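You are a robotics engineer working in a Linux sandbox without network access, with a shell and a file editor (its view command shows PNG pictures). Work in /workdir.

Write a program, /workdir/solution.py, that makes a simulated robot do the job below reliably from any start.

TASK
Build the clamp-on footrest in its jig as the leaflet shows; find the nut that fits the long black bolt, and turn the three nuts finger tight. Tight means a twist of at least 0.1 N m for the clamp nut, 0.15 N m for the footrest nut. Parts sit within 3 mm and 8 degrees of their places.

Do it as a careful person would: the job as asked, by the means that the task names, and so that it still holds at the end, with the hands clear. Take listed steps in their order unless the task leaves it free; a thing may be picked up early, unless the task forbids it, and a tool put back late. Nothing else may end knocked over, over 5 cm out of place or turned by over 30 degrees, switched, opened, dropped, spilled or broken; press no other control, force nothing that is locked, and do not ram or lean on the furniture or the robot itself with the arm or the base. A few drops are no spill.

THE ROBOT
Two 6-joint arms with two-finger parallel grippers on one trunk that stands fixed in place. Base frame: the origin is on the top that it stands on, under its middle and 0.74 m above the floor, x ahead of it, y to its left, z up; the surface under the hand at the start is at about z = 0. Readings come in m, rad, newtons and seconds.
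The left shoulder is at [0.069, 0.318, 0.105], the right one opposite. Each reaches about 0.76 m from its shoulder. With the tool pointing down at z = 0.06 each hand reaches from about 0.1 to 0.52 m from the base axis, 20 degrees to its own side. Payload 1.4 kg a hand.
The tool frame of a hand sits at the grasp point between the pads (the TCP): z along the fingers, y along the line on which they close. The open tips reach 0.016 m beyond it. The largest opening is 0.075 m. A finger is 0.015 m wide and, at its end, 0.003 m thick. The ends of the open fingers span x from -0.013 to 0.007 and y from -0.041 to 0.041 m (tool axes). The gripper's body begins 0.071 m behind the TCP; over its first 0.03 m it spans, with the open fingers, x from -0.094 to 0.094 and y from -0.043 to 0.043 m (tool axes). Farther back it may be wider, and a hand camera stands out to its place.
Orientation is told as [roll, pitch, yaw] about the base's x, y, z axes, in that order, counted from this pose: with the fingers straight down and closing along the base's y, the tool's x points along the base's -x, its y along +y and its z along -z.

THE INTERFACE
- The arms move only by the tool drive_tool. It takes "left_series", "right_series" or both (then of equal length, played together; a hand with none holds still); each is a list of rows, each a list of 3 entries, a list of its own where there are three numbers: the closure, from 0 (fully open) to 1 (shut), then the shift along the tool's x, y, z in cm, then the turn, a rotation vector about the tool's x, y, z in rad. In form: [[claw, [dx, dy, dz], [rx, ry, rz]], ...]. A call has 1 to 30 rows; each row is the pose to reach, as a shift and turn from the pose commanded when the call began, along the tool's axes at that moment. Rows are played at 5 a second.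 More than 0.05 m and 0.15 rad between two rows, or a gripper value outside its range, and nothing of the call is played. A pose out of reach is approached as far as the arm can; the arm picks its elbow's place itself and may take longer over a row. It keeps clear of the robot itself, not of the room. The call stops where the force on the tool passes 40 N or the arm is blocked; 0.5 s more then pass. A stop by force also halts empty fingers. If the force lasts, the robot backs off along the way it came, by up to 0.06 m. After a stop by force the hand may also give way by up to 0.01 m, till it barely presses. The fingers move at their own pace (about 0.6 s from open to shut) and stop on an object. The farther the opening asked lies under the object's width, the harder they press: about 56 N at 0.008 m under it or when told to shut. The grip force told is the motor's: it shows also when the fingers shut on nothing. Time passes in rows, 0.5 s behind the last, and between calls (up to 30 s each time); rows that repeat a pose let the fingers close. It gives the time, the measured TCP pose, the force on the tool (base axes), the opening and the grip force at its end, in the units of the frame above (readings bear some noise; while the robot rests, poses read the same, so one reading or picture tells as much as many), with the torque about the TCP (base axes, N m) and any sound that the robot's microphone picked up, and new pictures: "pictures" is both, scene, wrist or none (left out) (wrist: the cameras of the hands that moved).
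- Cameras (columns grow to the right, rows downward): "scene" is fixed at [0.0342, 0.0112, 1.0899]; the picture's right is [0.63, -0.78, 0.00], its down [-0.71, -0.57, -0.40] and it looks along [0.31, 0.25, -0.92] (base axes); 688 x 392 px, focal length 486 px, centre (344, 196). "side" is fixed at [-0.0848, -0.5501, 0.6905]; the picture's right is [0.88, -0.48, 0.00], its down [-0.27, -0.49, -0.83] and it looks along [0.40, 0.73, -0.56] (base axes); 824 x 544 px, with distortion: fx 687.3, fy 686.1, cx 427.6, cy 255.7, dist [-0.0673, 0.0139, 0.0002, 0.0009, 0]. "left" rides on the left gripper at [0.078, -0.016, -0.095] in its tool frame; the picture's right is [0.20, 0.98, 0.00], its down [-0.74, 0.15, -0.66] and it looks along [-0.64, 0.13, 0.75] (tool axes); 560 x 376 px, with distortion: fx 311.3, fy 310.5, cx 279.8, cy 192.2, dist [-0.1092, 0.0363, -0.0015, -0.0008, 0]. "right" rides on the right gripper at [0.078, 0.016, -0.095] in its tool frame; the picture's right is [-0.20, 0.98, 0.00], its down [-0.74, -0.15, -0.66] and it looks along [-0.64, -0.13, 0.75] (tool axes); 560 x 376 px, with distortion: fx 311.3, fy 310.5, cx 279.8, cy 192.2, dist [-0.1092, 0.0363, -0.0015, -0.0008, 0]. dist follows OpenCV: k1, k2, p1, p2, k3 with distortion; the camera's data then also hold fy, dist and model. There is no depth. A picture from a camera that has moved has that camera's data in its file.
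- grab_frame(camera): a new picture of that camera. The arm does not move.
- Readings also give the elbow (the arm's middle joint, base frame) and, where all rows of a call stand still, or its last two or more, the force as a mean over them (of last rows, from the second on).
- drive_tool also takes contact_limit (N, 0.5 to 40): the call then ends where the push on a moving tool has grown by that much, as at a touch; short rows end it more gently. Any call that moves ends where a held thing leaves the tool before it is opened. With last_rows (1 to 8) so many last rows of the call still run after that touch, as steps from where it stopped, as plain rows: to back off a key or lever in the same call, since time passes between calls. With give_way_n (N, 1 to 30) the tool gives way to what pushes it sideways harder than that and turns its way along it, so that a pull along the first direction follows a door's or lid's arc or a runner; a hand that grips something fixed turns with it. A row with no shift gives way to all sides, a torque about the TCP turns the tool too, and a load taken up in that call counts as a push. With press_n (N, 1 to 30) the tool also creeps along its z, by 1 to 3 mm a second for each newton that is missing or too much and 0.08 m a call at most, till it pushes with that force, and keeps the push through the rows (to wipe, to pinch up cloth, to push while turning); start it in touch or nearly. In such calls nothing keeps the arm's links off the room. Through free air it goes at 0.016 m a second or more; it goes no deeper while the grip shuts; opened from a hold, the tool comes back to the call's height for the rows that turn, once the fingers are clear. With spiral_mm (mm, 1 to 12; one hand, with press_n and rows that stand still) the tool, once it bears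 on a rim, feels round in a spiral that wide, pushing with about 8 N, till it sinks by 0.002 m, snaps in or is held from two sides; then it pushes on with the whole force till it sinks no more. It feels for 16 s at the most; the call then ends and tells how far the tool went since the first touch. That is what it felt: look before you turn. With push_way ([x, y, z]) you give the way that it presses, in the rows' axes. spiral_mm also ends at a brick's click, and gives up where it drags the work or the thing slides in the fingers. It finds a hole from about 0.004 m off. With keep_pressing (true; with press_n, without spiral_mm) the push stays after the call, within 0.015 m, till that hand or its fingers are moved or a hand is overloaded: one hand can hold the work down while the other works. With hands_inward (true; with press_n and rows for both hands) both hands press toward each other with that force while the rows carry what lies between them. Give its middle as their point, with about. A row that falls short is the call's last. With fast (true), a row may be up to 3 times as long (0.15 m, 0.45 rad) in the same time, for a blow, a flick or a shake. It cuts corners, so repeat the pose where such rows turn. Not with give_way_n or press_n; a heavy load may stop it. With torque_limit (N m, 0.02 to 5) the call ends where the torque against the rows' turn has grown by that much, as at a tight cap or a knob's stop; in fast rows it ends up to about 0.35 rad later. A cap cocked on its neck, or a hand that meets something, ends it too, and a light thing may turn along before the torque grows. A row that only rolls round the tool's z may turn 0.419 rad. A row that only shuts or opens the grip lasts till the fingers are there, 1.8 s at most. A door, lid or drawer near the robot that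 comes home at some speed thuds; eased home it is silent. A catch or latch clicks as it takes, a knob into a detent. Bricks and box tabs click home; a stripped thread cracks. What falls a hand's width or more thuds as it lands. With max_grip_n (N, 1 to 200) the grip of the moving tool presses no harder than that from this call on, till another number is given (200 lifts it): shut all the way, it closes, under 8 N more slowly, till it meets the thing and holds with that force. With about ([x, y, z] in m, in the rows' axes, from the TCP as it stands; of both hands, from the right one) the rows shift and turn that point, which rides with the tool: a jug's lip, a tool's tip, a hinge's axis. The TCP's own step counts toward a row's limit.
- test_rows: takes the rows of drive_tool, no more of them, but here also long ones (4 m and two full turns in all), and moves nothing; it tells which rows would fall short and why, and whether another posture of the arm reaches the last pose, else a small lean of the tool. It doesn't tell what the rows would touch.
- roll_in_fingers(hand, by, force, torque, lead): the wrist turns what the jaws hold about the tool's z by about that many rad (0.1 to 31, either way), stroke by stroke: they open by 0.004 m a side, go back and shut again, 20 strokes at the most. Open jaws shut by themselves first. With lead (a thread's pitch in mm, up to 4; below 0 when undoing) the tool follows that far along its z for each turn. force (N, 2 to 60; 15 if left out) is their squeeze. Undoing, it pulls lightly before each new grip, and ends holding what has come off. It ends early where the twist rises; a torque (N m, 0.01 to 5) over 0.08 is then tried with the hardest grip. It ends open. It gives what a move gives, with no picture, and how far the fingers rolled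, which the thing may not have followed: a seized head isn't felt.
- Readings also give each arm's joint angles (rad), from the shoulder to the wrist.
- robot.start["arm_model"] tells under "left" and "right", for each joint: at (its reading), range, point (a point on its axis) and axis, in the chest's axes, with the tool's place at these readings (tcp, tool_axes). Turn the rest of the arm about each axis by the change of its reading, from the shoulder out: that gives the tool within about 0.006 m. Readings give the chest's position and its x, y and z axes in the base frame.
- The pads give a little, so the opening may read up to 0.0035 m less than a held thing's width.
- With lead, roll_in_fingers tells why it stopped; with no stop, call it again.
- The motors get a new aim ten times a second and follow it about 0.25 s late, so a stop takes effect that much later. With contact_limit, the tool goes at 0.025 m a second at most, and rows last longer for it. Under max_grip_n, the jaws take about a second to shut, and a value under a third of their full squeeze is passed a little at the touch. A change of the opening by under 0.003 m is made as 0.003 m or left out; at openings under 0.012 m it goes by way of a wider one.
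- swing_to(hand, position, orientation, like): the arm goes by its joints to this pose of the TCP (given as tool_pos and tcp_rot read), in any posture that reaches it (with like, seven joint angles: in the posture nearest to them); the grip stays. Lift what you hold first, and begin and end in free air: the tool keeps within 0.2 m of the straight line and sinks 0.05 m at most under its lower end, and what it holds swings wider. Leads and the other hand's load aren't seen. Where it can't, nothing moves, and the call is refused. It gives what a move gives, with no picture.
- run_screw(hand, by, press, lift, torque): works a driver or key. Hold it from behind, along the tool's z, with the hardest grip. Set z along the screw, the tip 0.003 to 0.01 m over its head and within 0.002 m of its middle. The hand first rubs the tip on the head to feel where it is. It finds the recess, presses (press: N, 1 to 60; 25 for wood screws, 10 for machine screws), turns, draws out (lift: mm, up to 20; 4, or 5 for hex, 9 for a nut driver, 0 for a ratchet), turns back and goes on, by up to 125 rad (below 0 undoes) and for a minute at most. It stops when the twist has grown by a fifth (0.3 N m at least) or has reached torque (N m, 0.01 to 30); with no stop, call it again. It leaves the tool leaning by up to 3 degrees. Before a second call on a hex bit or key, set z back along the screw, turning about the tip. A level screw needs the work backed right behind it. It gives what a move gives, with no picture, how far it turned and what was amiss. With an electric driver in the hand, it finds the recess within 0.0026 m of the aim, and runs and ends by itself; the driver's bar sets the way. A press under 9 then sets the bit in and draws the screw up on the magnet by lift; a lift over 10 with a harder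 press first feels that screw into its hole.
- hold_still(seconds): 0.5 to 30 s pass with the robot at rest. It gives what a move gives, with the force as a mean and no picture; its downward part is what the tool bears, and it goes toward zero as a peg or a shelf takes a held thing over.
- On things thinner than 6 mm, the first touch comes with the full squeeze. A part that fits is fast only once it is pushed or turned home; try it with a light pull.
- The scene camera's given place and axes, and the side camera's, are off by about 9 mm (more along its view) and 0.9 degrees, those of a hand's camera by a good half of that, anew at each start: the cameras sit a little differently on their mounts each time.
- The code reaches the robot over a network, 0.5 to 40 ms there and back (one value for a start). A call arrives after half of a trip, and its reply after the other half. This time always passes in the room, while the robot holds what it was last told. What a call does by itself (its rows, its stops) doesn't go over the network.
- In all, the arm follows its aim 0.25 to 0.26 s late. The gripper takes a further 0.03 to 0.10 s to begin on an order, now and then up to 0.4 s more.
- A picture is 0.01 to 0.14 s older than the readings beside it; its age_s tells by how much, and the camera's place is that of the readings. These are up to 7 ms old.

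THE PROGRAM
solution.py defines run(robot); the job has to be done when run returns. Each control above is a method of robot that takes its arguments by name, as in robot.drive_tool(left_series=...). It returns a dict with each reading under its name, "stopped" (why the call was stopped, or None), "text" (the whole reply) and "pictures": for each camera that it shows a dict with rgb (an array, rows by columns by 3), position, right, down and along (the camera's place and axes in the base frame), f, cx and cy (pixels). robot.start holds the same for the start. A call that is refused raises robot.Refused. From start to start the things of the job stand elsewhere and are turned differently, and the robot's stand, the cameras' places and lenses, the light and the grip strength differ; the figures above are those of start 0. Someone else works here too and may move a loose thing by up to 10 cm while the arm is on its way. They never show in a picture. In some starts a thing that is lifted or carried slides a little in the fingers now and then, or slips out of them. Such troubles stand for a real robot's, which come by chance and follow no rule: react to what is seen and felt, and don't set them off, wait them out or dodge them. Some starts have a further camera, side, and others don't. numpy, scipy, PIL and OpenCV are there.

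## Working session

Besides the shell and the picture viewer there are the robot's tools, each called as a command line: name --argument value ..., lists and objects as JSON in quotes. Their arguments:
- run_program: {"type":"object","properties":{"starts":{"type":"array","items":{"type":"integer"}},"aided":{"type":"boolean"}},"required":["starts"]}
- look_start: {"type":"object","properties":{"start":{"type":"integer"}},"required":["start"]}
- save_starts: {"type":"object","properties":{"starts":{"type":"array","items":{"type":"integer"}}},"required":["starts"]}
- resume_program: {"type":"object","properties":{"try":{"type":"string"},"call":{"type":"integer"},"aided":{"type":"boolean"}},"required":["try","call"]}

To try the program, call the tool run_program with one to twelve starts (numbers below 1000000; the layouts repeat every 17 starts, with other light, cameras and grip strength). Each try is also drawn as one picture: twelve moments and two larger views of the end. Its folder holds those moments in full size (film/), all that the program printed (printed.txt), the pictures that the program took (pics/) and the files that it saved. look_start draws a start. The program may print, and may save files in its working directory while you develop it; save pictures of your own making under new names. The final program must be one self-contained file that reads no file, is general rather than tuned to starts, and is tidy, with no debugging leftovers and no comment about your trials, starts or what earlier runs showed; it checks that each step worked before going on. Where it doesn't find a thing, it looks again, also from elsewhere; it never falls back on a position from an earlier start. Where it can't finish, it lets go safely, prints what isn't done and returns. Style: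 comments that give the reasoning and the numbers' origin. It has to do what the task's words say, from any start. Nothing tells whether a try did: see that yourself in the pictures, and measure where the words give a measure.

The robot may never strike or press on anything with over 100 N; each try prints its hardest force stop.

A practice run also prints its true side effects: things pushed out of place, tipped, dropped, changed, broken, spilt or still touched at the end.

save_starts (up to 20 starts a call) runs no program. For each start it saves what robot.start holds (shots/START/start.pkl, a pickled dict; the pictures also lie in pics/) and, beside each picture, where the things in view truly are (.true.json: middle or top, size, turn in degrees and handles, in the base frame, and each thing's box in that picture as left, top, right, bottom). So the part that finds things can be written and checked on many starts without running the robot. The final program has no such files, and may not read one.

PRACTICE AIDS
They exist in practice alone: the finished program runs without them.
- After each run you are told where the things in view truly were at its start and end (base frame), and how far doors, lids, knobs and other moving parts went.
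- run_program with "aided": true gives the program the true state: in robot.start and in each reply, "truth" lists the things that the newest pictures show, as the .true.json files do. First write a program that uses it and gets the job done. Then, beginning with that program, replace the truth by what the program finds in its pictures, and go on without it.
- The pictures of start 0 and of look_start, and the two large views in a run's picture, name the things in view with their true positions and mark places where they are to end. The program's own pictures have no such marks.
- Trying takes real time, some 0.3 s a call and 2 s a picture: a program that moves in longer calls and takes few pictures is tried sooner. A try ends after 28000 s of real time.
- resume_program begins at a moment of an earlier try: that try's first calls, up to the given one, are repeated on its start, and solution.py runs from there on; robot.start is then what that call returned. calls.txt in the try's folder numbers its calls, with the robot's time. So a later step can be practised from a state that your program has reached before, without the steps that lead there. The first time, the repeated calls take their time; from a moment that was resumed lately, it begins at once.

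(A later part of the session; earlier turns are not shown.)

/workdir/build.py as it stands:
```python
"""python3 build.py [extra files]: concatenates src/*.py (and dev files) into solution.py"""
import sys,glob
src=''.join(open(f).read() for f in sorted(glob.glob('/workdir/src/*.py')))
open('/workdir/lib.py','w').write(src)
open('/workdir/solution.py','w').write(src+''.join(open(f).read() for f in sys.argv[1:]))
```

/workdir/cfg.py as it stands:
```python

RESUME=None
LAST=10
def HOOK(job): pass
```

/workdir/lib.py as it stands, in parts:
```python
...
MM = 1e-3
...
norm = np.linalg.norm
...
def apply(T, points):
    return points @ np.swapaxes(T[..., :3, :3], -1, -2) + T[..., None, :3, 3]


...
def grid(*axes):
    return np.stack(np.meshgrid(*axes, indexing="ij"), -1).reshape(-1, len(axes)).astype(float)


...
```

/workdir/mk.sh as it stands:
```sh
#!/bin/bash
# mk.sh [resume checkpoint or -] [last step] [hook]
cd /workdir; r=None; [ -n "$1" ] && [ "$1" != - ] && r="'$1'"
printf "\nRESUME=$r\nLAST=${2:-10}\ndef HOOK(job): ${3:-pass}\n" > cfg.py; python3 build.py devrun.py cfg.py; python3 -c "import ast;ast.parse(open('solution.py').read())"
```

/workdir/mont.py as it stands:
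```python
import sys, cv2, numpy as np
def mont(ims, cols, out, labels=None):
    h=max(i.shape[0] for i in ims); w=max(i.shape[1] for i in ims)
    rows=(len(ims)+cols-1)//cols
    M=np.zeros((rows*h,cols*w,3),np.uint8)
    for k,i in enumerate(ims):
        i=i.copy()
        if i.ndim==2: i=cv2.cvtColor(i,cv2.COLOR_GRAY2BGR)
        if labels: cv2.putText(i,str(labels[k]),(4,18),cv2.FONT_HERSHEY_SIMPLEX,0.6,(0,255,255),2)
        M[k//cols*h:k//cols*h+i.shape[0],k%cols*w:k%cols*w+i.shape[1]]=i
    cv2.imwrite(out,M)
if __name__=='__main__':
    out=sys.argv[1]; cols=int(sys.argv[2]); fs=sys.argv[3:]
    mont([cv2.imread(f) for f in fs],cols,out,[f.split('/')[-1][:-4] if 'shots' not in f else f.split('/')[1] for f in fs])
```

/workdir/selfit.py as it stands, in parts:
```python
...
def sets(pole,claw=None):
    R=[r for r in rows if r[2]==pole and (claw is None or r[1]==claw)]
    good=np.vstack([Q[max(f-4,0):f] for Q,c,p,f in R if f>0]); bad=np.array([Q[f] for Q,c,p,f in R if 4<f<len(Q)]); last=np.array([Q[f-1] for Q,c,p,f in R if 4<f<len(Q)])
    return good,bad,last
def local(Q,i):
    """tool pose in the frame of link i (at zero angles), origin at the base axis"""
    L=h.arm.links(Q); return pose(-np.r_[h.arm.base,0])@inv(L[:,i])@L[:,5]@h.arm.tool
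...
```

```bash
cd /workdir; cat src/j_work.py
```

```text
# ---------------------------------------------------------------------------------- handling parts

RIVALS = ("washer", *SILVER_NUTS)       # round and grey: these are told apart by comparing them
LEAST_SCORE = 0.33                      # parts score 0.4 to 0.9 from near, and clutter up to 0.3
LIFT = np.array([0, 5, 20, 35]) * MM    # the way up from the table that has to be free


class Workshop:
    """The two hands, what they know of the table, and how they find, take and put down parts."""

    def __init__(self, robot):
        self.robot = robot
        self.hands = [Hand(robot, side) for side in ("left", "right")]
        self.hand = self.hands[0]       # the one that builds
        self.bench = Bench(self.hands)
        self.jig = None
        self.seated = []        # the parts in the jig
        self.spurned = []       # poses of the tool at which a grasp has failed
        self.last_seen = {}     # for each kind that has gone missing, where it was
        self.bare = None        # points of the table with nothing near

    def park(self, hand):
        """Fold the arm up over its base, turned to its own side."""
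        self.bench.travel(hand, np.array([0.5 if hand.side == "left" else -0.5, -0.3, 1.75, 1.2, PI / 2, 0]), opening=OPEN)

    def use(self, hand):
        """Get the other arm out of the way, and calibrate this one on the jig if it is not yet."""
        self.park(self.hands[hand is self.hands[0]])
        if not hand.calibrated:
            views = jig_views(self.bench, hand, self.jig.T, 10)
            calibrate(hand, views, self.jig.T, True)
            hand.table = table_tone(views, self.jig.T)

    def set_up(self):
        """Find the jig, calibrate the building hand on it, and look over the table."""
        bench, hand = self.bench, self.hand
        self.park(self.hands[1])
        guess = jig_guesses([View(self.robot.grab_frame(camera="scene")["pictures"]["scene"])])[0]
        views = jig_views(bench, hand, guess, 10)
        T, _ = calibrate(hand, views, guess, False)
        self.jig = Thing("jig", T, JIG)
        bench.things.append(self.jig)
        hand.table = table_tone(views, T)
        views += survey(bench, hand, T[:3, 3], 0.42, views)
        chart = Chart(bench, views, T[:3, 3], 0.45)
        leaflets = [thing for thing, score in chart.peaks("leaflet", np.eye(4), np.arange(-0.24, 0.25, 0.03), 6)
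                    if thing.T[0, 3] > 0.33 and score > 0.3]
        bench.leaflets = leaflets or bench.leaflets
        bench.things += find(chart, [*GRIPS, "clamp nut", "oversize nut", "undersize nut"], self.known())
        self.bare = chart.bare()

    def known(self):
        return self.bench.fixed + self.bench.leaflets + self.bench.things

    def loose(self, kind):
        return [thing for thing in self.bench.things if thing.kind == kind and thing not in self.seated]

    def near(self, point, radius=0.1):
        return [thing for thing in self.bench.things if norm((thing.centre - point)[:2]) < radius + thing.shape.radius]

    def lose(self, thing):
        self.last_seen[thing.kind] = thing.centre * (1, 1, 0)
        for things in (self.bench.things, self.seated):
            if thing in things:
                things.remove(thing)

    def close_views(self, hand, point, count):
        return views_from(self.bench, hand, self.bench.postures_to_see(hand, point, count, self.bench.floor))

    def seek(self, kind):
        """A loose thing of this kind. If none is known, look round where it was, wider and wider."""
        centre, views = self.last_seen.get(kind, self.jig.T[:3, 3]), []
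        for radius in (0.14, 0.28, 0.6):
            if not self.loose(kind):
                views += self.close_views(self.hand, centre, 2)
                views += survey(self.bench, self.hand, centre, radius, views)
                self.bench.things += find(Chart(self.bench, views, centre, radius + 0.04), [kind], self.known())
                note("seek", kind, radius, len(views), [(t.centre.round(3), round(t.score, 2)) for t in self.loose(kind)])
        if not self.loose(kind):
            raise Trouble(f"no {kind} is to be seen")
        return self.loose(kind)[0]

    def inspect(self, hand, thing):
        """Look at a loose thing from near, and measure its pose. Raises Trouble if it is not there."""
        views = self.close_views(hand, thing.centre, 3)
        others = [other for other in self.near(thing.centre) if other is not thing]
        level = pose(thing.centre * (1, 1, 0)) @ about("z", yaw_of(thing.T))
        tries = [Thing(kind, level @ up(REST.get(kind, 0))) for kind in (RIVALS if thing.kind in RIVALS else [thing.kind])]
        if thing.kind in PROPPED:
            axes = np.arange(0, 2 * PI, PI / 4) if thing.kind == "washer" else (0, PI)
            tries += [Thing(thing.kind, level @ pose((0, 0, 0.007), 0.45 * np.array([np.cos(a), np.sin(a), 0])))
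                      for a in axes]
        scores = [refine(attempt, views, 7 * MM, others) for attempt in tries]
        best = tries[np.argmax(scores)]
        note("inspect", thing.kind, np.round(scores, 2), best.kind, mm(best.T[:3, 3]), tilt_of(best.T).round(2))
        if max(scores) < LEAST_SCORE:
            self.lose(thing)
            raise Trouble(f"the {thing.kind} is not where it was")
        wanted, thing.kind, thing.shape = thing.kind, best.kind, best.shape
        doubt = [0.002] * 3 + [0.1] * 3
        if tilt_of(best.T) < (0.06 if best.kind == "bracket" else 0.17):        # it lies level, on the table or a block
            raised_by = 0.01 * (best.kind in PROPPED and best.T[2, 3] > 0.005)
            best.T = pose((*best.T[:2, 3], ON_TABLE.get(best.kind, 0) + raised_by)) @ about("z", yaw_of(best.T))
            best.T[2, 3] += 0.003 * (best.kind == "U-bolt")
            doubt = [0.002, 0.002, 0, 0, 0, 0.1]
        (thing.T,), _ = measure(views, [best], [doubt])
        if thing.kind != wanted:
            raise Trouble(f"what looked like the {wanted} is the {thing.kind}")
        if thing.kind in BLOCKS and not self.loose(BLOCKS[thing.kind]):
            block = Thing(BLOCKS[thing.kind], pose(level[:3, 3]) @ about("z", yaw_of(self.jig.T) + PI / 2))
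            block.T, score = scan(block, views, square(thing.shape.radius + block.shape.radius, 1 * MM),
                                  others=[thing, *others])
            score *= thing.T[2, 3] > 0.002 or not overlap(block, thing)
            note(block.kind, round(score, 2), mm((inv(self.jig.T) @ block.T)[:2, 3]))
            if score > 0.2:
                self.bench.things.append(block)

    def take(self, hand, thing, T, grip, width, lift=0.035):
        """Take a thing, which is at the pose T (its own or a twin of that), and lift it."""
        bench, opening = self.bench, width + 2 * GAP
        top = apply(T, thing.shape.corners)[:, 2].max() - (T @ grip)[2, 3] + TIP
        over = hand.solve(up(np.linspace(top + 0.018, 0.02, 8)) @ T @ grip)
        good = (hand.arm.room(over) > 0.03) & (bench.clearance(hand, over, opening) > 0.003)
        hand.grip(opening)
        bench.travel(hand, over[good.argmax() if good.any() else -1])
        # From here the camera shows how the fingers stand to it, whatever the arm's errors are.
        view, thing.T = hand.look_close(), T
        others = self.near(thing.centre)
        thing.T, score = scan(thing, [view], square(5 * MM, 0.5 * MM), others=others)
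        note(" over", round(score, 2), mm((thing.T - T)[:3, 3]))
        if score < LEAST_SCORE - 0.08:
            raise Trouble(f"the {thing.kind} has moved")
        thing.T, _ = locate(thing, [view], [1 * MM, 1 * MM, 0, 0, 0, 0.03], (2, 2), others)
        grasp = thing.T @ grip
        try:
            hand.glide(up(0.008) @ grasp)
            hand.settle(up(0.008) @ grasp, 1 * MM, tries=2)
            hand.glide(grasp, 2 * MM)
            hand.settle(grasp, 0.8 * MM, tries=3, free=False)
            note(" at", mm((hand.tool - grasp)[:3, 3]))
            if hand.tool[2, 3] > grasp[2, 3] + 3 * MM:
                raise Trouble(f"something is in the fingers' way at the {thing.kind}")
            self.shut(hand, thing.kind, width)
            if not max(width - 4 * MM, 0) < hand.width < width + 2.5 * MM:
                raise Trouble(f"the fingers missed the {thing.kind} {hand.width}")
        except Trouble:
            self.spurned.append(grasp)
            self.let_go(hand, opening)
            raise
        self.lose(thing)
        hand.held, hand.held_width = Thing(thing.kind, inv(hand.tool) @ thing.T), hand.width
        hand.held.T[1, 3] = inv(grip)[1, 3]         # closing has drawn it to the middle
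        if thing.kind == "rubber":      # its grooves, 9 mm apart, show from so near
            hand.held.shape = rubber_shape(hand.width / MM, range(9, 64, 9))
        hand.rise(lift)
        self.sight(hand, at_jig=False)

    @staticmethod
    def shut(hand, kind, width):
        """Shut the fingers on a part. Where they meet a nut's flange, they try again a little higher."""
        hand.grip(0, SQUEEZE.get(kind, 200))
        for _ in range(2):
            if "nut" in kind and width + 2 * MM < hand.width < width + 8 * MM:
                note("  flange", hand.width)
                hand.grip(width + 2 * GAP)
                hand.glide(up(2 * MM) @ hand.tool, free=False)
                hand.grip(0)

    def sight(self, hand, onto=None, at_jig=True):
        """Measure the held part in the fingers and, at the jig, the tool against that and what it goes onto.

        Returns the arm's error: what a pose has to be multiplied by, for the tool to get there.
        """
        held, tool = hand.held, hand.tool
        if hand.width < hand.held_width - 3 * MM:
            raise Trouble(f"the {held.kind} has slipped out")
        view, part, pads = hand.look_close(), Thing(held.kind, tool @ held.T, held.shape), tool @ up(0.008)
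        targets = [onto] if onto else []
        anchors = [thing for thing in [self.jig, *self.seated] if at_jig and thing is not onto]
        # It may have slid or swung between the pads. Along the line of sight only its size tells how far.
        ray = pads[:3, 3] - view.T[:3, 3]
        across = np.cross(ray, tool[:3, 1])
        shifts = grid(np.arange(-10, 10.1, 0.5), np.arange(-1, 1.1, 0.5)) @ [across / norm(across), tool[:3, 1]] * MM
        still = scan(part, [view], shifts[norm(shifts, axis=1) < 1.1 * MM], others=anchors + targets)[1]
        angles = np.arange(-0.3, 0.31, 0.025)
        tries = [scan(part, [view], shifts, [swing], anchors + targets)
                 for swing in inv(part.T) @ pads @ about("y", angles) @ inv(pads) @ part.T]
        slid, score = max(((T, score - 0.25 * abs(a)) for (T, score), a in zip(tries, angles)), key=lambda t: t[1])
        doubt = np.array([0.8 * MM, 0.3 * MM, 0.8 * MM, 0.01, 0.015, 0.015])
        if score > still + 0.08:
            part.T, doubt = slid, 4 * doubt
        poses, (camera,) = measure([view], [part, *targets],
                                   [doubt * (1 if at_jig else 2)] + [[0.3 * MM] * 2 + [0] + [0.005] * 3] * len(targets),
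                                   anchors, (5, 4, 3, 2, 2), part, [pads] + [thing.T for thing in targets])
        before = held.T
        part.T, held.T = poses[0], inv(tool) @ poses[0]
        if onto:
            onto.T = poses[1]
        error = view.T @ inv(camera)
        note(" sight %.2f %.2f %.2f" % (still, score, scan(part, [view], np.zeros((1, 3)), others=anchors + targets)[1]), mm((held.T - before)[:3, 3]), mm(turn_of(held.T @ inv(before))), "arm", mm((error @ part.T - part.T)[:3, 3]))
        self.robot.note("sight", view=view.T, camera=camera, part=(part.kind, part.T), things=[(t.kind, t.T) for t in anchors + targets], mount=hand.mount())
        return error

    def let_go(self, hand, opening, height=0.035):
        hand.grip(opening)
        hand.held = None
        hand.rise(height)

    def free_places(self, hand, kind):
        """Poses on the bare table at which a part may be put down, place by place, the handiest first."""
        spots = np.c_[self.bare, np.full(len(self.bare), 0.005)]
        room = SHAPES[kind].radius + 0.025
        for thing in self.known():
            spots = spots[thing.shape.distance(apply(inv(thing.T), spots), room + 0.01) > room]
        reach = [norm(spots[:, :2] - other.arm.base, axis=1) for other in (hand, self.hand)]
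        cost = sum((r - 0.28) ** 2 for r in reach) + 0.1 * norm(spots - self.jig.T[:3, 3], axis=1) ** 2
        for _ in range(min(len(spots), 8)):
            spot = spots[cost.argmin()]
            cost[norm(spots - spot, axis=1) < 0.05] += 1
            yield pose(spot * (1, 1, 0)) @ about("z", np.arange(0, 2 * PI, PI / 12)) @ up(ON_TABLE.get(kind, 0))

    def put_down(self, hand, T):
        """Put the held part on the table, at this pose."""
        self.bench.travel(hand, hand.solve(up(0.025) @ T @ inv(hand.held.T)))
        self.sight(hand, at_jig=False)
        hand.glide(up(0.006) @ T @ inv(hand.held.T))
        hand.glide(up(-0.001) @ T @ inv(hand.held.T), 2 * MM, free=False)
        thing = Thing(hand.held.kind, pose((hand.tool @ hand.held.T - T)[:3, 3] * (1, 1, 0)) @ T)
        self.let_go(hand, hand.width + 2 * GAP, apply(T, thing.shape.corners)[:, 2].max() - hand.tool[2, 3] + 0.035)
        self.bench.things.insert(0, thing)

    def put_aside(self, hand):
        """Put the held part down wherever that can be done."""
        for poses in self.free_places(hand, hand.held.kind):
            plan = plan_grip(self.bench, hand, (inv(hand.held.T)[None], [hand.width], np.zeros(1)), [raised(poses, LIFT + 2 * MM)])
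            if plan:
                return self.put_down(hand, poses[plan[3][0]])
        raise Trouble(f"there is no place to put the {hand.held.kind} down")

    def bring(self, thing, ways):
        """Put a thing that cannot be taken straight to its seat where it can; with the other hand if need be."""
        for hand in (self.hand, self.hands[self.hand is self.hands[0]]):
            here = thing.T @ twins(thing.kind)
            if hand is not self.hand:
                self.use(hand)
                self.inspect(hand, thing)
                here = thing.T @ twins(thing.kind)
            if not plan_grip(self.bench, hand, grips(thing.kind), [raised(here, LIFT)], self.spurned):
                continue
            for poses in self.free_places(hand, thing.kind):
                plans = [plan_grip(self.bench, self.hand, grips(thing.kind), [raised(T @ twins(thing.kind), LIFT), ways])
                         for T in poses[:len(poses) // len(twins(thing.kind))]]
                costs = np.tile([plan[0] if plan else np.inf for plan in plans], len(twins(thing.kind)))
                poses = poses[costs < costs.min() + 0.4]
                plan = len(poses) and plan_grip(self.bench, hand, grips(thing.kind),
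                                                [raised(here, LIFT), raised(poses, LIFT)], self.spurned)
                if plan:
                    _, grip, width, (i, k) = plan
                    note("bring", hand.side, thing.kind, "%.2f pitch %.1f" % (plan[0], -np.arctan2(-grip[2, 0], -grip[2, 2])), mm(poses[k][:3, 3]))
                    self.take(hand, thing, here[i], grip, width)
                    self.put_down(hand, poses[k])
                    return self.use(self.hand)
        raise Trouble(f"the {thing.kind} is out of reach")
```

```bash
cd /workdir; cat src/k_job.py; cat selfit.py; cat offl.py | head -80
```

```text
# ---------------------------------------------------------------------------------- the job

class Step:
    """A part's seat in the jig (y and z in mm, turn in degrees), what it goes onto, and the heights
    (mm, of its origin in the jig) at which it meets the top of that and has to be lined up."""

    def __init__(self, kind, y, z, yaw, *stops):
        self.kind, self.stops = kind, stops
        self.seat = pose((0, y * MM, z * MM)) @ about("z", np.radians(yaw))
        self.thing = None       # the part, once it is in


LEG_TOP, BOLT_TOP = 72.3, 151.5
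# Nuts: the thread's pitch, how far they slide onto its tip, and the twist to stop at, which is twice
# what is asked: the torque's reading errs by up to 0.1 N m, and the pads give way at about 0.5 N m.
THREADS = {"clamp nut": (1.25 * MM, 3.1 * MM, 0.25), "footrest nut": (1.75 * MM, 4.4 * MM, 0.35)}


def leaflet_steps():
    return [Step("bolt", POST_Y, 46.5, 0, (54, None)),
            Step("U-bolt", U_Y, 11.3, 90, (31, None)),
            Step("tube", U_Y, 33.9, 0, (LEG_TOP + 8, "U-bolt")),
            Step("saddle", U_Y, 42, 90, (LEG_TOP, "U-bolt")),
            Step("bracket", 1, 56, -90, (BOLT_TOP, "bolt"), (LEG_TOP, "U-bolt")),
            Step("clamp nut", U_Y - LEG, 62, 0, (LEG_TOP, "U-bolt")),
            Step("clamp nut", U_Y + LEG, 62, 0, (LEG_TOP, "U-bolt")),
            Step("rubber", POST_Y, 61.5, 0, (BOLT_TOP, "bolt")),
            Step("washer", POST_Y, 133.5, 0, (BOLT_TOP, "bolt")),
            Step("footrest nut", POST_Y, 136.5, 0, (BOLT_TOP, "bolt"))]


class Job(Workshop):

    def __init__(self, robot):
        super().__init__(robot)
        self.steps = leaflet_steps()

    def part(self, kind):
        return next((thing for thing in self.seated if thing.kind == kind), None)

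    def ways(self, step):
        """The ways into its seat, one for each turn that a part may have there."""
        seats = self.jig.T @ step.seat @ twins(step.kind)
        entry = step.stops[0][0] * MM - step.seat[2, 3]
        if step.kind not in THREADS:
            return raised(seats, np.r_[0, np.linspace(5 * MM, entry + 0.012, 5)])
        # A nut may have any turn, and there has to be room to start it by a sixth of a turn.
        seats = self.jig.T @ step.seat @ about("z", np.arange(0, 2 * PI, PI / 12)) @ up(entry - THREADS[step.kind][1])
        return seats[:, None] @ np.concatenate([up([0, 0.005, 0.016]), about("z", [-PI / 6, -PI / 3])])

    def install(self, step):
        """Take a part from the table to its seat; a nut only onto the tip of its thread."""
        hand, bench, kind = self.hand, self.bench, step.kind
        ways = self.ways(step)
        for _ in range(3):
            thing = self.seek(kind)
            self.inspect(hand, thing)
            here = thing.T @ twins(kind)
            plan = plan_grip(bench, hand, grips(kind), [raised(here, LIFT), ways], self.spurned)
            if plan and plan[0] < 2.5:
                break
            try:
                self.bring(thing, ways)
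            except Trouble:
                if not plan or hand.held:
                    raise
                break
        cost, grip, width, (i, k) = plan
        note(kind, "plan %.2f pitch %.1f" % (cost, -np.arctan2(-grip[2, 0], -grip[2, 2])), mm(grip[:3, 3]))
        self.take(hand, thing, here[i], grip, width)
        if hand.arm.room(hand.solve(ways[k] @ inv(hand.held.T))).min() < 0.01:
            raise Trouble(f"the {kind} has turned in the fingers")
        seat = ways[k, 0]
        hover = step.stops[0][0] * MM + 0.012 - seat[2, 3]
        bench.travel(hand, hand.solve(up(hover) @ seat @ inv(hand.held.T)))
        for height, onto in step.stops:
            error = self.enter(seat, height * MM, self.part(onto), THREADS[kind][1] if kind in THREADS else 6 * MM)
        if kind in THREADS:
            return self.start_nut(step, error)
        self.lower(error @ seat @ inv(hand.held.T))
        error = self.sight(hand)
        step.thing = Thing(kind, inv(error) @ hand.tool @ hand.held.T)
        note(" down", mm((inv(seat) @ step.thing.T)[:3, 3]), mm(turn_of(inv(seat) @ step.thing.T)), hand.reply["left_force"])
        self.let_go(hand, hand.width + 2 * GAP, hover + 0.04)
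        bench.things.append(step.thing)
        self.seated.append(step.thing)
        self.check(step)

    def lined_up(self, seat, height, onto):
        """The pose in which a part, with its origin at this height, is in line with the top of what it goes onto."""
        T = up(height - seat[2, 3]) @ seat
        if onto is None:
            return T
        meant = self.jig.T @ next(step.seat for step in self.steps if step.thing is onto)
        top = onto.T @ up(onto.shape.corners[:, 2].max())
        turn = 0 if onto.kind == "bolt" or self.part("bracket") else wrap(yaw_of(onto.T) - yaw_of(meant), PI)
        return pose(top[:3, 3] * (1, 1, 0)) @ about("z", turn) @ pose(-meant[:3, 3] * (1, 1, 0)) @ T

    def enter(self, seat, height, onto, depth):
        """Line the held part up just over this height, and lower it by the depth past there."""
        hand = self.hand

        def tool_for(gap):
            return error @ self.lined_up(seat, height + gap, onto) @ inv(hand.held.T)

        error = self.sight(hand, onto)
        for attempt in range(3):
            # The joints stick and slip, so that a millimetre is about as near as they get.
            for gap, within in ((9, 2.5), (3, 0.7), (3, 0.9), (3, 1.1), (3, 1.4)):
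                miss = (tool_for(gap * MM) @ hand.held.T - hand.tool @ hand.held.T)[:3, 3]
                if norm(miss * (1, 1, 0.3)) > within * MM and (gap < 5 or norm(miss[:2]) > within * MM):
                    hand.settle(tool_for(gap * MM), 0.6 * within * MM, hand.held.T[:3, 3], 3)
                    error = self.sight(hand, onto)
                    note("  miss", mm((tool_for(gap * MM) @ hand.held.T - hand.tool @ hand.held.T)[:3, 3]))
            if self.lower(tool_for(-depth), min(3 * MM, depth - 1.3 * MM)):
                return error
            error = self.sight(hand, onto)
            hand.rise(0.008)
        raise Trouble(f"the {hand.held.kind} does not go in")

    def lower(self, T, within=1.5 * MM):
        """Lower the tool to T and press lightly; where the part catches, work it round in small circles.

        The arm gives by about 1.5 mm a newton, so the way is gone in pieces, to press with 10 N at most.
        """
        hand, start = self.hand, self.hand.tool
        off = inv(start) @ T
        pieces = int(norm(off[:3, 3]) / 0.014) + 1
        for k in range(1, pieces + 1):
            goal = moved(start, np.r_[off[:3, 3], turn_of(off)] * k / pieces)
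            slack = within if k == pieces else 4 * MM
            hand.glide(up(-1.5 * MM * (k == pieces)) @ goal, 2 * MM, free=False)
            for radius in (0, 1 * MM, 2 * MM, 3 * MM, None):
                if hand.tool[2, 3] < goal[2, 3] + slack:
                    break
                note("  caught", mm((hand.tool - goal)[:3, 3]), radius, hand.reply["left_force"])
                if radius is None:
                    return False
                press = max(hand.tool[2, 3] - 5 * MM, goal[2, 3] - 3 * MM) - goal[2, 3]
                a = np.linspace(0, 4 * PI, 21)
                circles = np.c_[np.outer(radius * np.sin(a / 4) ** 0.5, (1, 1)) * np.c_[np.cos(a), np.sin(a)], 0 * a + press]
                hand.follow(hand.solve(pose(circles[:-1]) @ goal)[::1 if radius else 8], free=False)
                hand.glide(up(-1.5 * MM * (k == pieces)) @ goal, 2 * MM, free=False)
        return True

    def expected(self, step):
        """Where a part in the jig should be: in its seat, turned as it was put in; a nut on its thread."""
        seats, T = self.jig.T @ step.seat @ twins(step.kind), step.thing.T
        if step.kind in THREADS:
            return pose((*seats[0, :2, 3], T[2, 3])) @ about("z", yaw_of(T))
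        return seats[norm(turn_of(inv(seats) @ T), axis=1).argmin()]

    def check(self, step):
        """Look at the jig from a few sides, and measure what is in it, starting from where it should be."""
        thing = step.thing
        views = self.close_views(self.hand, thing.centre, 3)
        for other in self.steps:
            if other.thing:
                other.thing.T = self.expected(other)
        seat, earlier = thing.T, [other for other in self.seated if other is not thing]
        doubt = [1 * MM] * 3 + [0.015, 0.015, 0.03]
        _, cameras = measure(views, earlier, [doubt] * len(earlier), [self.jig], (6, 4, 3, 2))
        for view, T in zip(views, cameras):
            view.T = T
        heights = np.arange(-6 * MM, step.stops[0][0] * MM - step.seat[2, 3] + 2 * MM, 1 * MM)
        turns = about("z", np.arange(-2, 3) * PI / 15) if LOOKS[step.kind][1] == PI / 3 else [np.eye(4)]
        thing.T, _ = scan(thing, views, square(3 * MM, 1 * MM, heights), turns, [self.jig, *earlier])
        poses, cameras = measure(views, self.seated, [doubt] * len(self.seated), [self.jig], (3, 3, 2, 2))
        for item, T in zip([*self.seated, *views], [*poses, *cameras]):
            item.T = T
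        score = scan(thing, views, square(0.5 * MM, 0.5 * MM), others=[self.jig, *earlier])[1]
        self.robot.note("check", cameras=cameras, things=[(t.kind, t.T) for t in [self.jig, *self.seated]], kind=thing.kind)
        note(" seated %.2f" % score, mm((inv(seat) @ thing.T)[:3, 3]), *["%s %.2f %s%d" % (s.kind[:3], scan(s.thing, views, square(1 * MM, 0.5 * MM), others=[self.jig, *self.seated])[1], mm((inv(self.jig.T @ s.seat) @ s.thing.T)[:3, 3]), np.degrees(tilt_of(s.thing.T))) for s in self.steps if s.thing])
        high = (thing.T - seat)[2, 3] > 2.5 * MM and step.kind not in THREADS
        if score < 0.3 or high or tilt_of(thing.T) > 0.07:
            note("TROUBLE not seated", step.kind, round(score, 2), high, tilt_of(thing.T).round(2))

    def start_nut(self, step, error):
        """Give the held nut its first turn, pressing it lightly onto the thread."""
        hand = self.hand
        nut = hand.tool @ hand.held.T
        axis = pose(nut[:3, 3]) @ about("z", yaw_of(nut))
        path = hand.solve(up(-2 * MM) @ axis @ about("z", -np.arange(1, 19) * PI / 27) @ inv(hand.held.T))
        free = (hand.arm.room(path) > 0.02) & (self.bench.clearance(hand, path, hand.width + 2 * GAP) > 0)
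        path = path[np.cumprod(free).astype(bool)]
        if len(path):
            hand.follow(path, free=False)
        T = inv(error) @ hand.tool @ hand.held.T
        height = (inv(error) @ nut)[2, 3] - THREADS[step.kind][0] * len(path) / 54
        note(" nut on", mm(inv(self.jig.T) @ inv(error) @ nut[:, 3]), len(path))
        step.thing = Thing(step.kind, pose((*(inv(error) @ nut)[:2, 3], height)) @ about("z", yaw_of(T)))
        self.let_go(hand, hand.width + 2 * GAP, 0.03)
        self.bench.things.append(step.thing)
        self.seated.append(step.thing)
        self.check(step)

    def strokes(self, step):
        """The grip with which a nut can be turned farthest at a time, its width, and the turns from and to."""
        hand, nut = self.hand, step.thing
        yaws, lowest = np.arange(0, 2 * PI, PI / 36), (self.jig.T @ step.seat)[2, 3]
        poses = up([min(lowest - nut.T[2, 3], 0), 0, 0.014])[:, None] @ pose(nut.T[:3, 3]) @ about("z", yaws)
        best = -np.inf,
        for grip, width, cost in zip(*grips(step.kind)):
            q = hand.solve(poses @ grip)
            free = (hand.arm.room(q) > 0.06).all(0)
            for level in q:
                free[free] = self.bench.clearance(hand, level[free], width + 2 * GAP, skip=[nut]) > 1 * MM
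            runs, count = ndimage.label(np.tile(free, 2))
            for run in range(1, count + 1):
                first, last = np.flatnonzero(runs == run)[[0, -1]] * PI / 36
                merit = min(last - first, PI + 0.1) - 4 * cost
                if merit > best[0] and last - first > PI / 3 + 0.15:
                    trim = max(last - first - PI - 0.1, 0) / 2
                    best = merit, grip, width, last - trim, first + trim
        if len(best) == 1:
            raise Trouble(f"there is no room to turn the {step.kind}")
        note(" strokes pitch %.1f" % -np.arctan2(-best[1][2, 0], -best[1][2, 2]), np.round(best[3:], 2))
        return best[1:]

    def turn_nut(self, step, most):
        """Turn a nut down by up to so many radians. Returns how far it went, and whether it is tight."""
        hand, nut = self.hand, step.thing
        pitch, _, twist = THREADS[step.kind]
        grip, width, high, low = self.strokes(step)
        opening, turned, tight, error = width + 2 * GAP, 0, False, None

        def tool_for(yaw, rise=0):
            return pose(nut.T[:3, 3] + np.outer(rise, (0, 0, 1))) @ about("z", yaw) @ grip

        while turned < most - 0.05 and not tight:
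            start = high - (high - yaw_of(nut.T)) % (PI / 3)        # the fingers meet two flats
            hand.grip(opening)
            if error is None:
                self.bench.travel(hand, hand.solve(tool_for(start, 0.014)[0]))
                view = hand.look_close()
                _, (camera,) = measure([view], [], [], [self.jig, *self.seated])
                error = view.T @ inv(camera)
                hand.glide(error @ tool_for(start)[0], 3 * MM)
            else:
                now = start - (start - end) % (2 * PI)
                hand.follow(hand.solve(error @ tool_for(np.linspace(now, start, int((start - now) / 0.12) + 2)[1:])))
            hand.settle(error @ tool_for(start)[0], 1.2 * MM, tries=2)
            self.shut(hand, step.kind, width)
            if hand.width < width - 4 * MM:
                raise Trouble(f"the {step.kind} is not on its thread")
            w0 = hand.width
            yaws = np.linspace(start, max(low, start - most + turned), 30)
            yaws = np.linspace(start, yaws[-1], int((start - yaws[-1]) / 0.1) + 2)[1:]
            try:
                hand.follow(hand.solve(error @ tool_for(yaws, (yaws - start) * pitch / (2 * PI) - 0.5 * MM)),
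                            free=False, torque_limit=twist)
            except Stopped as stop:
                note(stop)
                tight = True
            end = start - wrap(start - yaw_of(inv(error) @ hand.tool @ inv(grip)) - 2) - 2
            turned += start - end
            nut.T = pose(nut.T[:3, 3] - (0, 0, (start - end) * pitch / (2 * PI))) @ about("z", end)
            note("  T %.2f z%.1f w%.1f/%.1f m%.2f" % (start - end, nut.T[2, 3] * 1000, w0 * 1000, hand.width * 1000, hand.reply["left_moment"][2]), end="")
        self.let_go(hand, opening, 0.03)
        note("")
        return turned, tight

    def tighten(self, steps):
        """Run nuts down to their seats, and then tighten them by turns, so that the clamp stays level."""
        for step in steps:
            pitch = THREADS[step.kind][0]
            self.turn_nut(step, 2 * PI * (step.thing.T[2, 3] - (self.jig.T @ step.seat)[2, 3]) / pitch - PI)
            self.check(step)
        done = 0
        for step in steps * 12:
            turned, tight = self.turn_nut(step, 2 * PI)
            done = done + 1 if tight and turned < 0.5 else int(tight)
            if done >= 2:
                return self.check(step)
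        raise Trouble(f"the {step.kind} does not get tight")

    def recover(self):
        """Get the hands empty and into free air."""
        for hand in self.hands:
            if hand.held and hand.width < hand.held_width - 3 * MM:
                self.last_seen[hand.held.kind] = hand.tool[:3, 3] * (1, 1, 0)
                hand.held = None
            if hand.held:
                hand.rise(0.11 if norm((hand.tool - self.jig.T)[:2, 3]) < 0.1 else 0.02)
                self.put_aside(hand)

    def attempt(self, action, *arguments):
        for _ in range(5):
            try:
                return action(*arguments)
            except Trouble as trouble:
                note("TROUBLE", trouble)
                last = trouble
                self.recover()
        raise last

    def do(self, i):
        step = self.steps[i]
        self.attempt(self.install, step)
        self.bench.floor = 0.09         # with the bolt in its place, the rubber is the tallest loose part
        if step.kind in THREADS and all(other.thing for other in self.steps if other.kind == step.kind):
            self.attempt(self.tighten, [other for other in self.steps if other.kind == step.kind])
from offl import *
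import re,collections
D=pickle.load(open('runs/016_start8/self.pkl','rb'))
job=dev.restore('015_start20/s3',None,lib.__dict__); h=job.hand; h.calibration=np.zeros(21)
rows=[]
for Q,claw,pole,t in D:
    m=re.search(r'\(row (\d+): ([^;]*); short by ([0-9.]+) m',t)
    if m and 'body' not in m[2]: continue
    f=int(m[1])-1 if m else len(Q)
    rows.append((Q,claw,pole,f))
def sets(pole,claw=None):
    R=[r for r in rows if r[2]==pole and (claw is None or r[1]==claw)]
    good=np.vstack([Q[max(f-4,0):f] for Q,c,p,f in R if f>0]); bad=np.array([Q[f] for Q,c,p,f in R if 4<f<len(Q)]); last=np.array([Q[f-1] for Q,c,p,f in R if 4<f<len(Q)])
    return good,bad,last
def local(Q,i):
    """tool pose in the frame of link i (at zero angles), origin at the base axis"""
    L=h.arm.links(Q); return pose(-np.r_[h.arm.base,0])@inv(L[:,i])@L[:,5]@h.arm.tool
if __name__=='__main__':
    print(len(D),len(rows),collections.Counter((p,min(f,5) if f<len(Q) else 'free') for Q,c,p,f in rows))
    print((h.arm.points-np.r_[h.arm.base,0])*1000,(h.arm.tool[:3,3]-np.r_[h.arm.base,0])*1000)
    import matplotlib; matplotlib.use('Agg'); import matplotlib.pyplot as plt
    fig,ax=plt.subplots(2,4,figsize=(15,8)); good,bad,last=sets(False)
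    for j,p in enumerate([(0,0,0.01),(0.078,0.0,-0.095),(-0.09,0,-0.08),(0,0,-0.12)]):
        for i in (0,1):
            for S,c in ((good[::2],'g'),(bad,'r')):
                P=apply(local(S,i),np.array([p]))[:,0]*1000; ax[i,j].plot(np.hypot(P[:,0]-20*i,P[:,1]),P[:,2],c+'.',ms=2)
            ax[i,j].set_aspect('equal'); ax[i,j].grid(); ax[i,j].set_title(f'{p} link{i}')
    plt.tight_layout(); plt.savefig('v/a.png',dpi=75)
# offline replay helpers
from lib import *
import lib,dev,json,pickle,glob,time,sys
from mont import mont
np.set_printoptions(precision=2,suppress=True,linewidth=200)
def truth(layout):
    seen={}
    for c in ['scene','side','left','right']:
        for t in json.load(open(f'/workdir/shots/{layout%17}/pics/000_{c}.true.json'))['things']: seen[(t['name'],tuple(t['centre']))]=t
    N={'clamp u-bolt':'U-bolt','long black footrest bolt':'bolt','crash bar tube':'tube','clamp saddle':'saddle','footrest bracket':'bracket','footrest rubber':'rubber','footrest washer':'washer','clamp nut':'clamp nut','footrest nut':'footrest nut'}
    out=[(N[t['name']],np.array(t['centre']),t['yaw'],t['tilt']) for t in seen.values() if t['name'] in N]
    u=[o[1] for o in out if o[0]=='U-bolt'][0]
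    out+=[('oversize nut',np.array([u[0]+.08,u[1]-.28,.008]),-50,0),('undersize nut',np.array([u[0]+.08,u[1]-.34,.007]),-70,0)]
    return out,np.array([u[0]+.115,u[1]-.152,0])
class Fake:
    def __init__(s,start): s.start=start
    def grab_frame(s,camera): return s.next
def replay(run):
    """views of the survey runs, calibrated"""
    L=dev.load(run); R=Fake(L[0][2]); hs=[Hand(R,s) for s in('left','right')]; B=Bench(hs); h=hs[0]; V=[]; jig=None
    for n,k,r in L[1:]:
        if 'left_joint angles' in r:
            for g in hs: g.read(r)
        if n=='grab_frame':
            R.next=r
            if k['camera']=='left': V.append(h.look())
            elif k['camera']=='scene': scene=View(r['pictures']['scene'])
        if n=='note:jigviews':
            jig,found=calibrate(h,V,k['G'],False)
            for v in V: v.T=h.tool_at(v.q,v.play)@h.mount()
    return B,h,V,jig,scene
def bgr(rgb,gam=0.7): return np.clip(255*(rgb[...,::-1]/255.)**gam,0,255).astype(np.uint8)
def overlay(view,things,sc=1,crop=None,col=(0,0,255),gam=0.7):
    im=cv2.resize(bgr(view.rgb,gam),None,fx=sc,fy=sc,interpolation=cv2.INTER_CUBIC); U=[]
    for t in things:
        _,uv,_=view.edges(t.shape,inv(view.T)@t.T); U.append(uv)
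        for p in (uv+.5)*sc-.5: cv2.circle(im,(int(round(p[0]*8)),int(round(p[1]*8))),6,col,-1,cv2.LINE_AA,3)
    if crop: x0,y0,x1,y1=[int(v*sc) for v in crop]; im=im[max(y0,0):y1,max(x0,0):x1]
    return im
def zoom(view,things,centre,r,size=240,**k):
    m=view.project(np.array([centre]))[0]; rp=r*view.focal[0]/norm(view.T[:3,3]-centre)
    im=overlay(view,things,size/2/rp,(m[0]-rp,m[1]-rp,m[0]+rp,m[1]+rp),**k)
    out=np.zeros((size,size,3),np.uint8); im=im[:size,:size]; out[:im.shape[0],:im.shape[1]]=im; return out
def fast(run):
    """like replay, with the stored calibration"""
    L=dev.load(run); R=Fake(L[0][2]); hs=[Hand(R,s) for s in('left','right')]; B=Bench(hs); h=hs[0]; V=[]
    h.calibration,jig=pickle.load(open(run+'/cal.pkl','rb')); h.calibrated=True
    for n,k,r in L[1:]:
        if 'left_joint angles' in r:
            for g in hs: g.read(r)
        if n=='grab_frame' and k['camera']=='left': R.next=r; V.append(h.look())
    return B,h,V,jig
def true_things(run,jig):
    T,J=truth(int(run.split('start')[1])); G=jig@inv(pose(J)); out=[]
    for k,c,yaw,tilt in T:
        sh=SHAPES[k]; P=G@pose(c)@about('z',np.radians(yaw+(90 if k=='tube' else 0)))@pose(-sh.centre); t=Thing(k,P); t.tilt=tilt; out.append(t)
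    return out
RUNS=sorted(glob.glob('/workdir/runs/00[67]_start*'))
def sights(run):
    L=dev.load(run); out=[]
    for i,(n,k,r) in enumerate(L):
        if n=='grab_frame': last=r
        if n=='note:sight': out.append((k,last))
    return out
def draw_sight(k,r,rad=0.045,size=300,off=(0,0,0),raw=False):
    v=View(next(iter(r['pictures'].values()))); v.T=k['camera']
    part=Thing(k['part'][0],k['camera']@inv(k['view'])@k['part'][1]); oth=[Thing(a,T,JIG if a=='jig' else None) for a,T in k['things']]
    c=part.T[:3,3]+off; m=v.project(c[None])[0]; rp=rad*v.focal[0]/norm(v.T[:3,3]-c); sc=size/2/rp
    im=cv2.resize(bgr(v.rgb),None,fx=sc,fy=sc,interpolation=cv2.INTER_CUBIC); al=[part]+oth
    for t in [] if raw else al:
        _,uv,_=v.edges(t.shape,inv(v.T)@t.T,[(o.shape,inv(v.T)@o.T) for o in al if o is not t])
        for p in (uv+.5)*sc-.5: cv2.circle(im,(int(round(p[0]*8)),int(round(p[1]*8))),6,(0,0,255) if t is part else (0,255,0),-1,cv2.LINE_AA,3)
    im=cv2.copyMakeBorder(im,size,size,size,size,cv2.BORDER_CONSTANT); x,y=((m-rp)*sc).astype(int)+size
    return im[max(y,0):y+size,max(x,0):x+size]

def save(ims,n=4,name='v/a.png'):
    ims=[cv2.resize(i,ims[0].shape[1::-1]) if i.size else 0*ims[0] for i in ims]; ims+=[0*ims[0]]*(-len(ims)%n)
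    cv2.imwrite(name,np.vstack([np.hstack(ims[i:i+n]) for i in range(0,len(ims),n)]))
def scatter(sets,size=380,equal=False):
    A=np.vstack([s for s,c in sets]); lo,hi=A.min(0),A.max(0)
```

```bash
cd /workdir; cat t7.py; cat exp6.py; sed -n 80,100p offl.py; cat ed.py
```

```text
from selfit import *
good,bad,last=sets(False); G,R=(0,180,0),(0,0,255); ims=[]
for a,b in ((2,3),(2,4),(2,5),(1,2)): ims.append(scatter([(good[:,[a,b]],G),(bad[:,[a,b]],R)],330))
for p,i in (((0,0,0),0),((0,0,0),1),((-.044,0,-.07),1),((0.078,-0.016,-0.095),1)):
    f=lambda S:(lambda P:np.c_[np.hypot(P[:,0]-20*i,P[:,1]),P[:,2]])(apply(local(S,i),np.array([p]))[:,0]*1000)
    ims.append(scatter([(f(good),G),(f(bad),R)],330,True))
save(ims)

import time,pickle,re
def note(*a,**k): pass
def run(robot):
    hs=[Hand(robot,s) for s in('left','right')]; B=Bench(hs); h=hs[0]
    B.travel(hs[1],np.array([-0.5,-0.3,1.75,1.2,PI/2,0]))
    B.travel(h,h.solve(pose((0.33,0.3,0.14))@DOWN))
    rng=np.random.default_rng(0); out=[]; t=time.time(); B.leaflets=[]
    while len(out)<1500 and time.time()-t<700:
        pole=len(out)%6==5
        z=rng.uniform(.017,.06) if rng.uniform()<.6 else rng.uniform(.06,.2)
        if pole:
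            az=rng.uniform(0.2,2.6); centre=np.zeros(2); R=about('z',-1.5+rng.uniform(-2,2))@about('y',rng.uniform(-.6,.6))@about('x',rng.uniform(-.3,.3))@DOWN
        else:
            az=rng.uniform(-1.7,1.7); centre=h.arm.base; R=about('z',az+rng.uniform(-2,2))@about('y',rng.uniform(-.9,.9))@about('x',rng.normal(0,.15))@DOWN
            if rng.uniform()<.5: R=about('z',az)@about('y',rng.uniform(0,.6))@about('z',-az)@R
        rs=np.arange(.28,.02,-.0035); T=pose(np.c_[centre+np.outer(rs,[np.cos(az),np.sin(az)]),0*rs+z])@R
        q=h.solve(T); ok=h.arm.room(q)>0.01
        if ok.sum()<10: continue
        fixed=B.fixed
        if not pole: B.fixed=[]
        g=B.clearance(h,q,0.03,floor=-1); B.fixed=fixed
        free=np.flatnonzero(ok&(g>0.0))
        if not len(free): continue
        a=max(free[-1]-(20 if pole else 14),free[0]); q=q[a:a+25]; q=q[np.cumprod(h.arm.room(q)>0.01).astype(bool)]
        if len(q)<12: continue
        Q=np.vstack([np.linspace(h.aim,q[0],6)[1:-1],q])
        Ts=inv(h.arm.forward(h.aim))@h.arm.forward(Q); claw=[0,0.6][len(out)%2]
        try: rep=robot.test_rows(left_series=[[claw,(100*S[:3,3]).tolist(),turn_of(S).tolist()] for S in Ts])
        except robot.Refused: continue
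        out.append((Q,claw,pole,rep['text']))
    pickle.dump(out,open('self.pkl','wb')); print(len(out),time.time()-t)
    A=np.vstack([s for s,c in sets]); lo,hi=A.min(0),A.max(0)
    if equal: hi=lo+(hi-lo).max()
    im=np.full((size,size,3),255,np.uint8)
    for S,c in sets:
        for p in (S-lo)/(hi-lo)*(size-20)+10: cv2.circle(im,(int(p[0]),size-int(p[1])),1,c,-1)
    cv2.putText(im,'x %.3g..%.3g y %.3g..%.3g'%(lo[0],hi[0],lo[1],hi[1]),(5,12),0,0.4,(0,0,0)); return im
def sub(f,a,b,n=1):
    f='/workdir/src/'+f+'.py' if '.' not in f else f
    s=open(f).read(); assert s.count(a)>=1,(f,a); assert n!=1 or s.count(a)==1,(f,a,s.count(a)); open(f,'w').write(s.replace(a,b))
def between(f,a,b,new):
    f='/workdir/src/'+f+'.py'
    s=open(f).read(); i=s.index(a); j=s.index(b,i) if b else len(s); open(f,'w').write(s[:i]+new+s[j:])
```

```bash
cd /workdir; ./mk.sh - 10; cat > t7.py <<'E'
from selfit import *
from scipy.optimize import least_squares
R=[r for r in rows if not r[2]]
good=np.vstack([Q[max(f-10,4):f] for Q,c,p,f in R if f>4]); _,bad,last=sets(False)
print(len(good),len(bad))
import collections
print(collections.Counter(re.search(r'\(row (\d+): ([^;]*);',t)[2] for Q,c,p,t in D if '(row' in t))
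print((h.arm.points-np.r_[h.arm.base,0])*1000)
L={k:[local(S,i) for i in (0,1)] for k,S in (('g',good),('b',bad))}
pts=(h.arm.points-np.r_[h.arm.base,0])
def seg(P,a,b):
    t=np.clip((P-a)@(b-a)/((b-a)@(b-a)),0,1); return norm(P-a-t[...,None]*(b-a),axis=-1)
def feats(k,sph):
    A=seg(apply(L[k][0],sph),np.array([0,0,0.0]),np.array([0,0,0.1]))
    B=seg(apply(L[k][1],sph),pts[1],pts[2])
    return np.c_[A,B]
cand=grid(np.arange(-100,101,10),np.arange(-50,51,10),np.arange(-150,21,10))*MM
cand=np.float32(cand)
G=feats('g',cand); B=feats('b',cand); thr=np.percentile(G,0.15,axis=0)
left=np.ones(len(bad),bool)
for it in range(14):
    cov=(B[left]<thr+0.001).sum(0); j=cov.argmax(); left&=~(B[:,j]<thr[j]+0.001)
    print(['waist','upper'][j//len(cand)],cand[j%len(cand)]*1000,'thr %.1f'%(thr[j]*1000),cov[j],left.sum())
E
python3 t7.py
```

```text
bash:  5663 Killed                     python3 t7.py
```

```bash
cd /workdir; free -g; nproc; sed -i 's/^G=feats.*/fe=lambda k:np.hstack([np.hstack([np.float32(feats(k,c)[:,s*len(c):(s+1)*len(c)]) for c in np.array_split(cand,60)]) for s in (0,1)])\nG=fe("g"); B=fe("b"); thr=np.percentile(G,0.15,axis=0)/; s/max(f-10,4)/max(f-5,4)/' t7.py; python3 t7.py
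```

```text
               total        used        free      shared  buff/cache   available
Mem:               3           0           3           0           0           3
Swap:              0           0           0
2
5403 965
Counter({"the arm would meet the robot's body": 1271, 'joint 6 at its end (1 is at the shoulder)': 16, 'joint 4 at its end (1 is at the shoulder)': 3, 'joint 4, 6 at its end (1 is at the shoulder)': 2})
[[  0.     0.    64.  ]
 [ 19.99   0.   104.9 ]
 [ 19.95   0.   368.95]
 [-39.98   0.   614.  ]
 [-39.98   0.   687.95]
 [-39.98   0.   687.95]]
upper [  0. -50. -60.] thr 58.4 71 894
upper [-10.  50. -70.] thr 61.0 64 830
upper [  0.  50. -40.] thr 54.0 54 776
upper [  80.  -20. -120.] thr 56.5 51 725
upper [-60.   0. -70.] thr 110.8 34 691
upper [ 0. 40.  0.] thr 54.3 32 659
upper [-10. -30. -30.] thr 69.5 31 628
waist [100. -20. -80.] thr 58.2 28 600
upper [ 100.  -10. -100.] thr 32.6 25 575
upper [ 10. -40.   0.] thr 47.7 17 558
waist [-20.  20.   0.] thr 72.2 15 543
waist [100. -30. -50.] thr 37.7 14 529
waist [-20. -50. -60.] thr 80.0 13 516
upper [  90.  -40. -120.] thr 39.3 12 504
```

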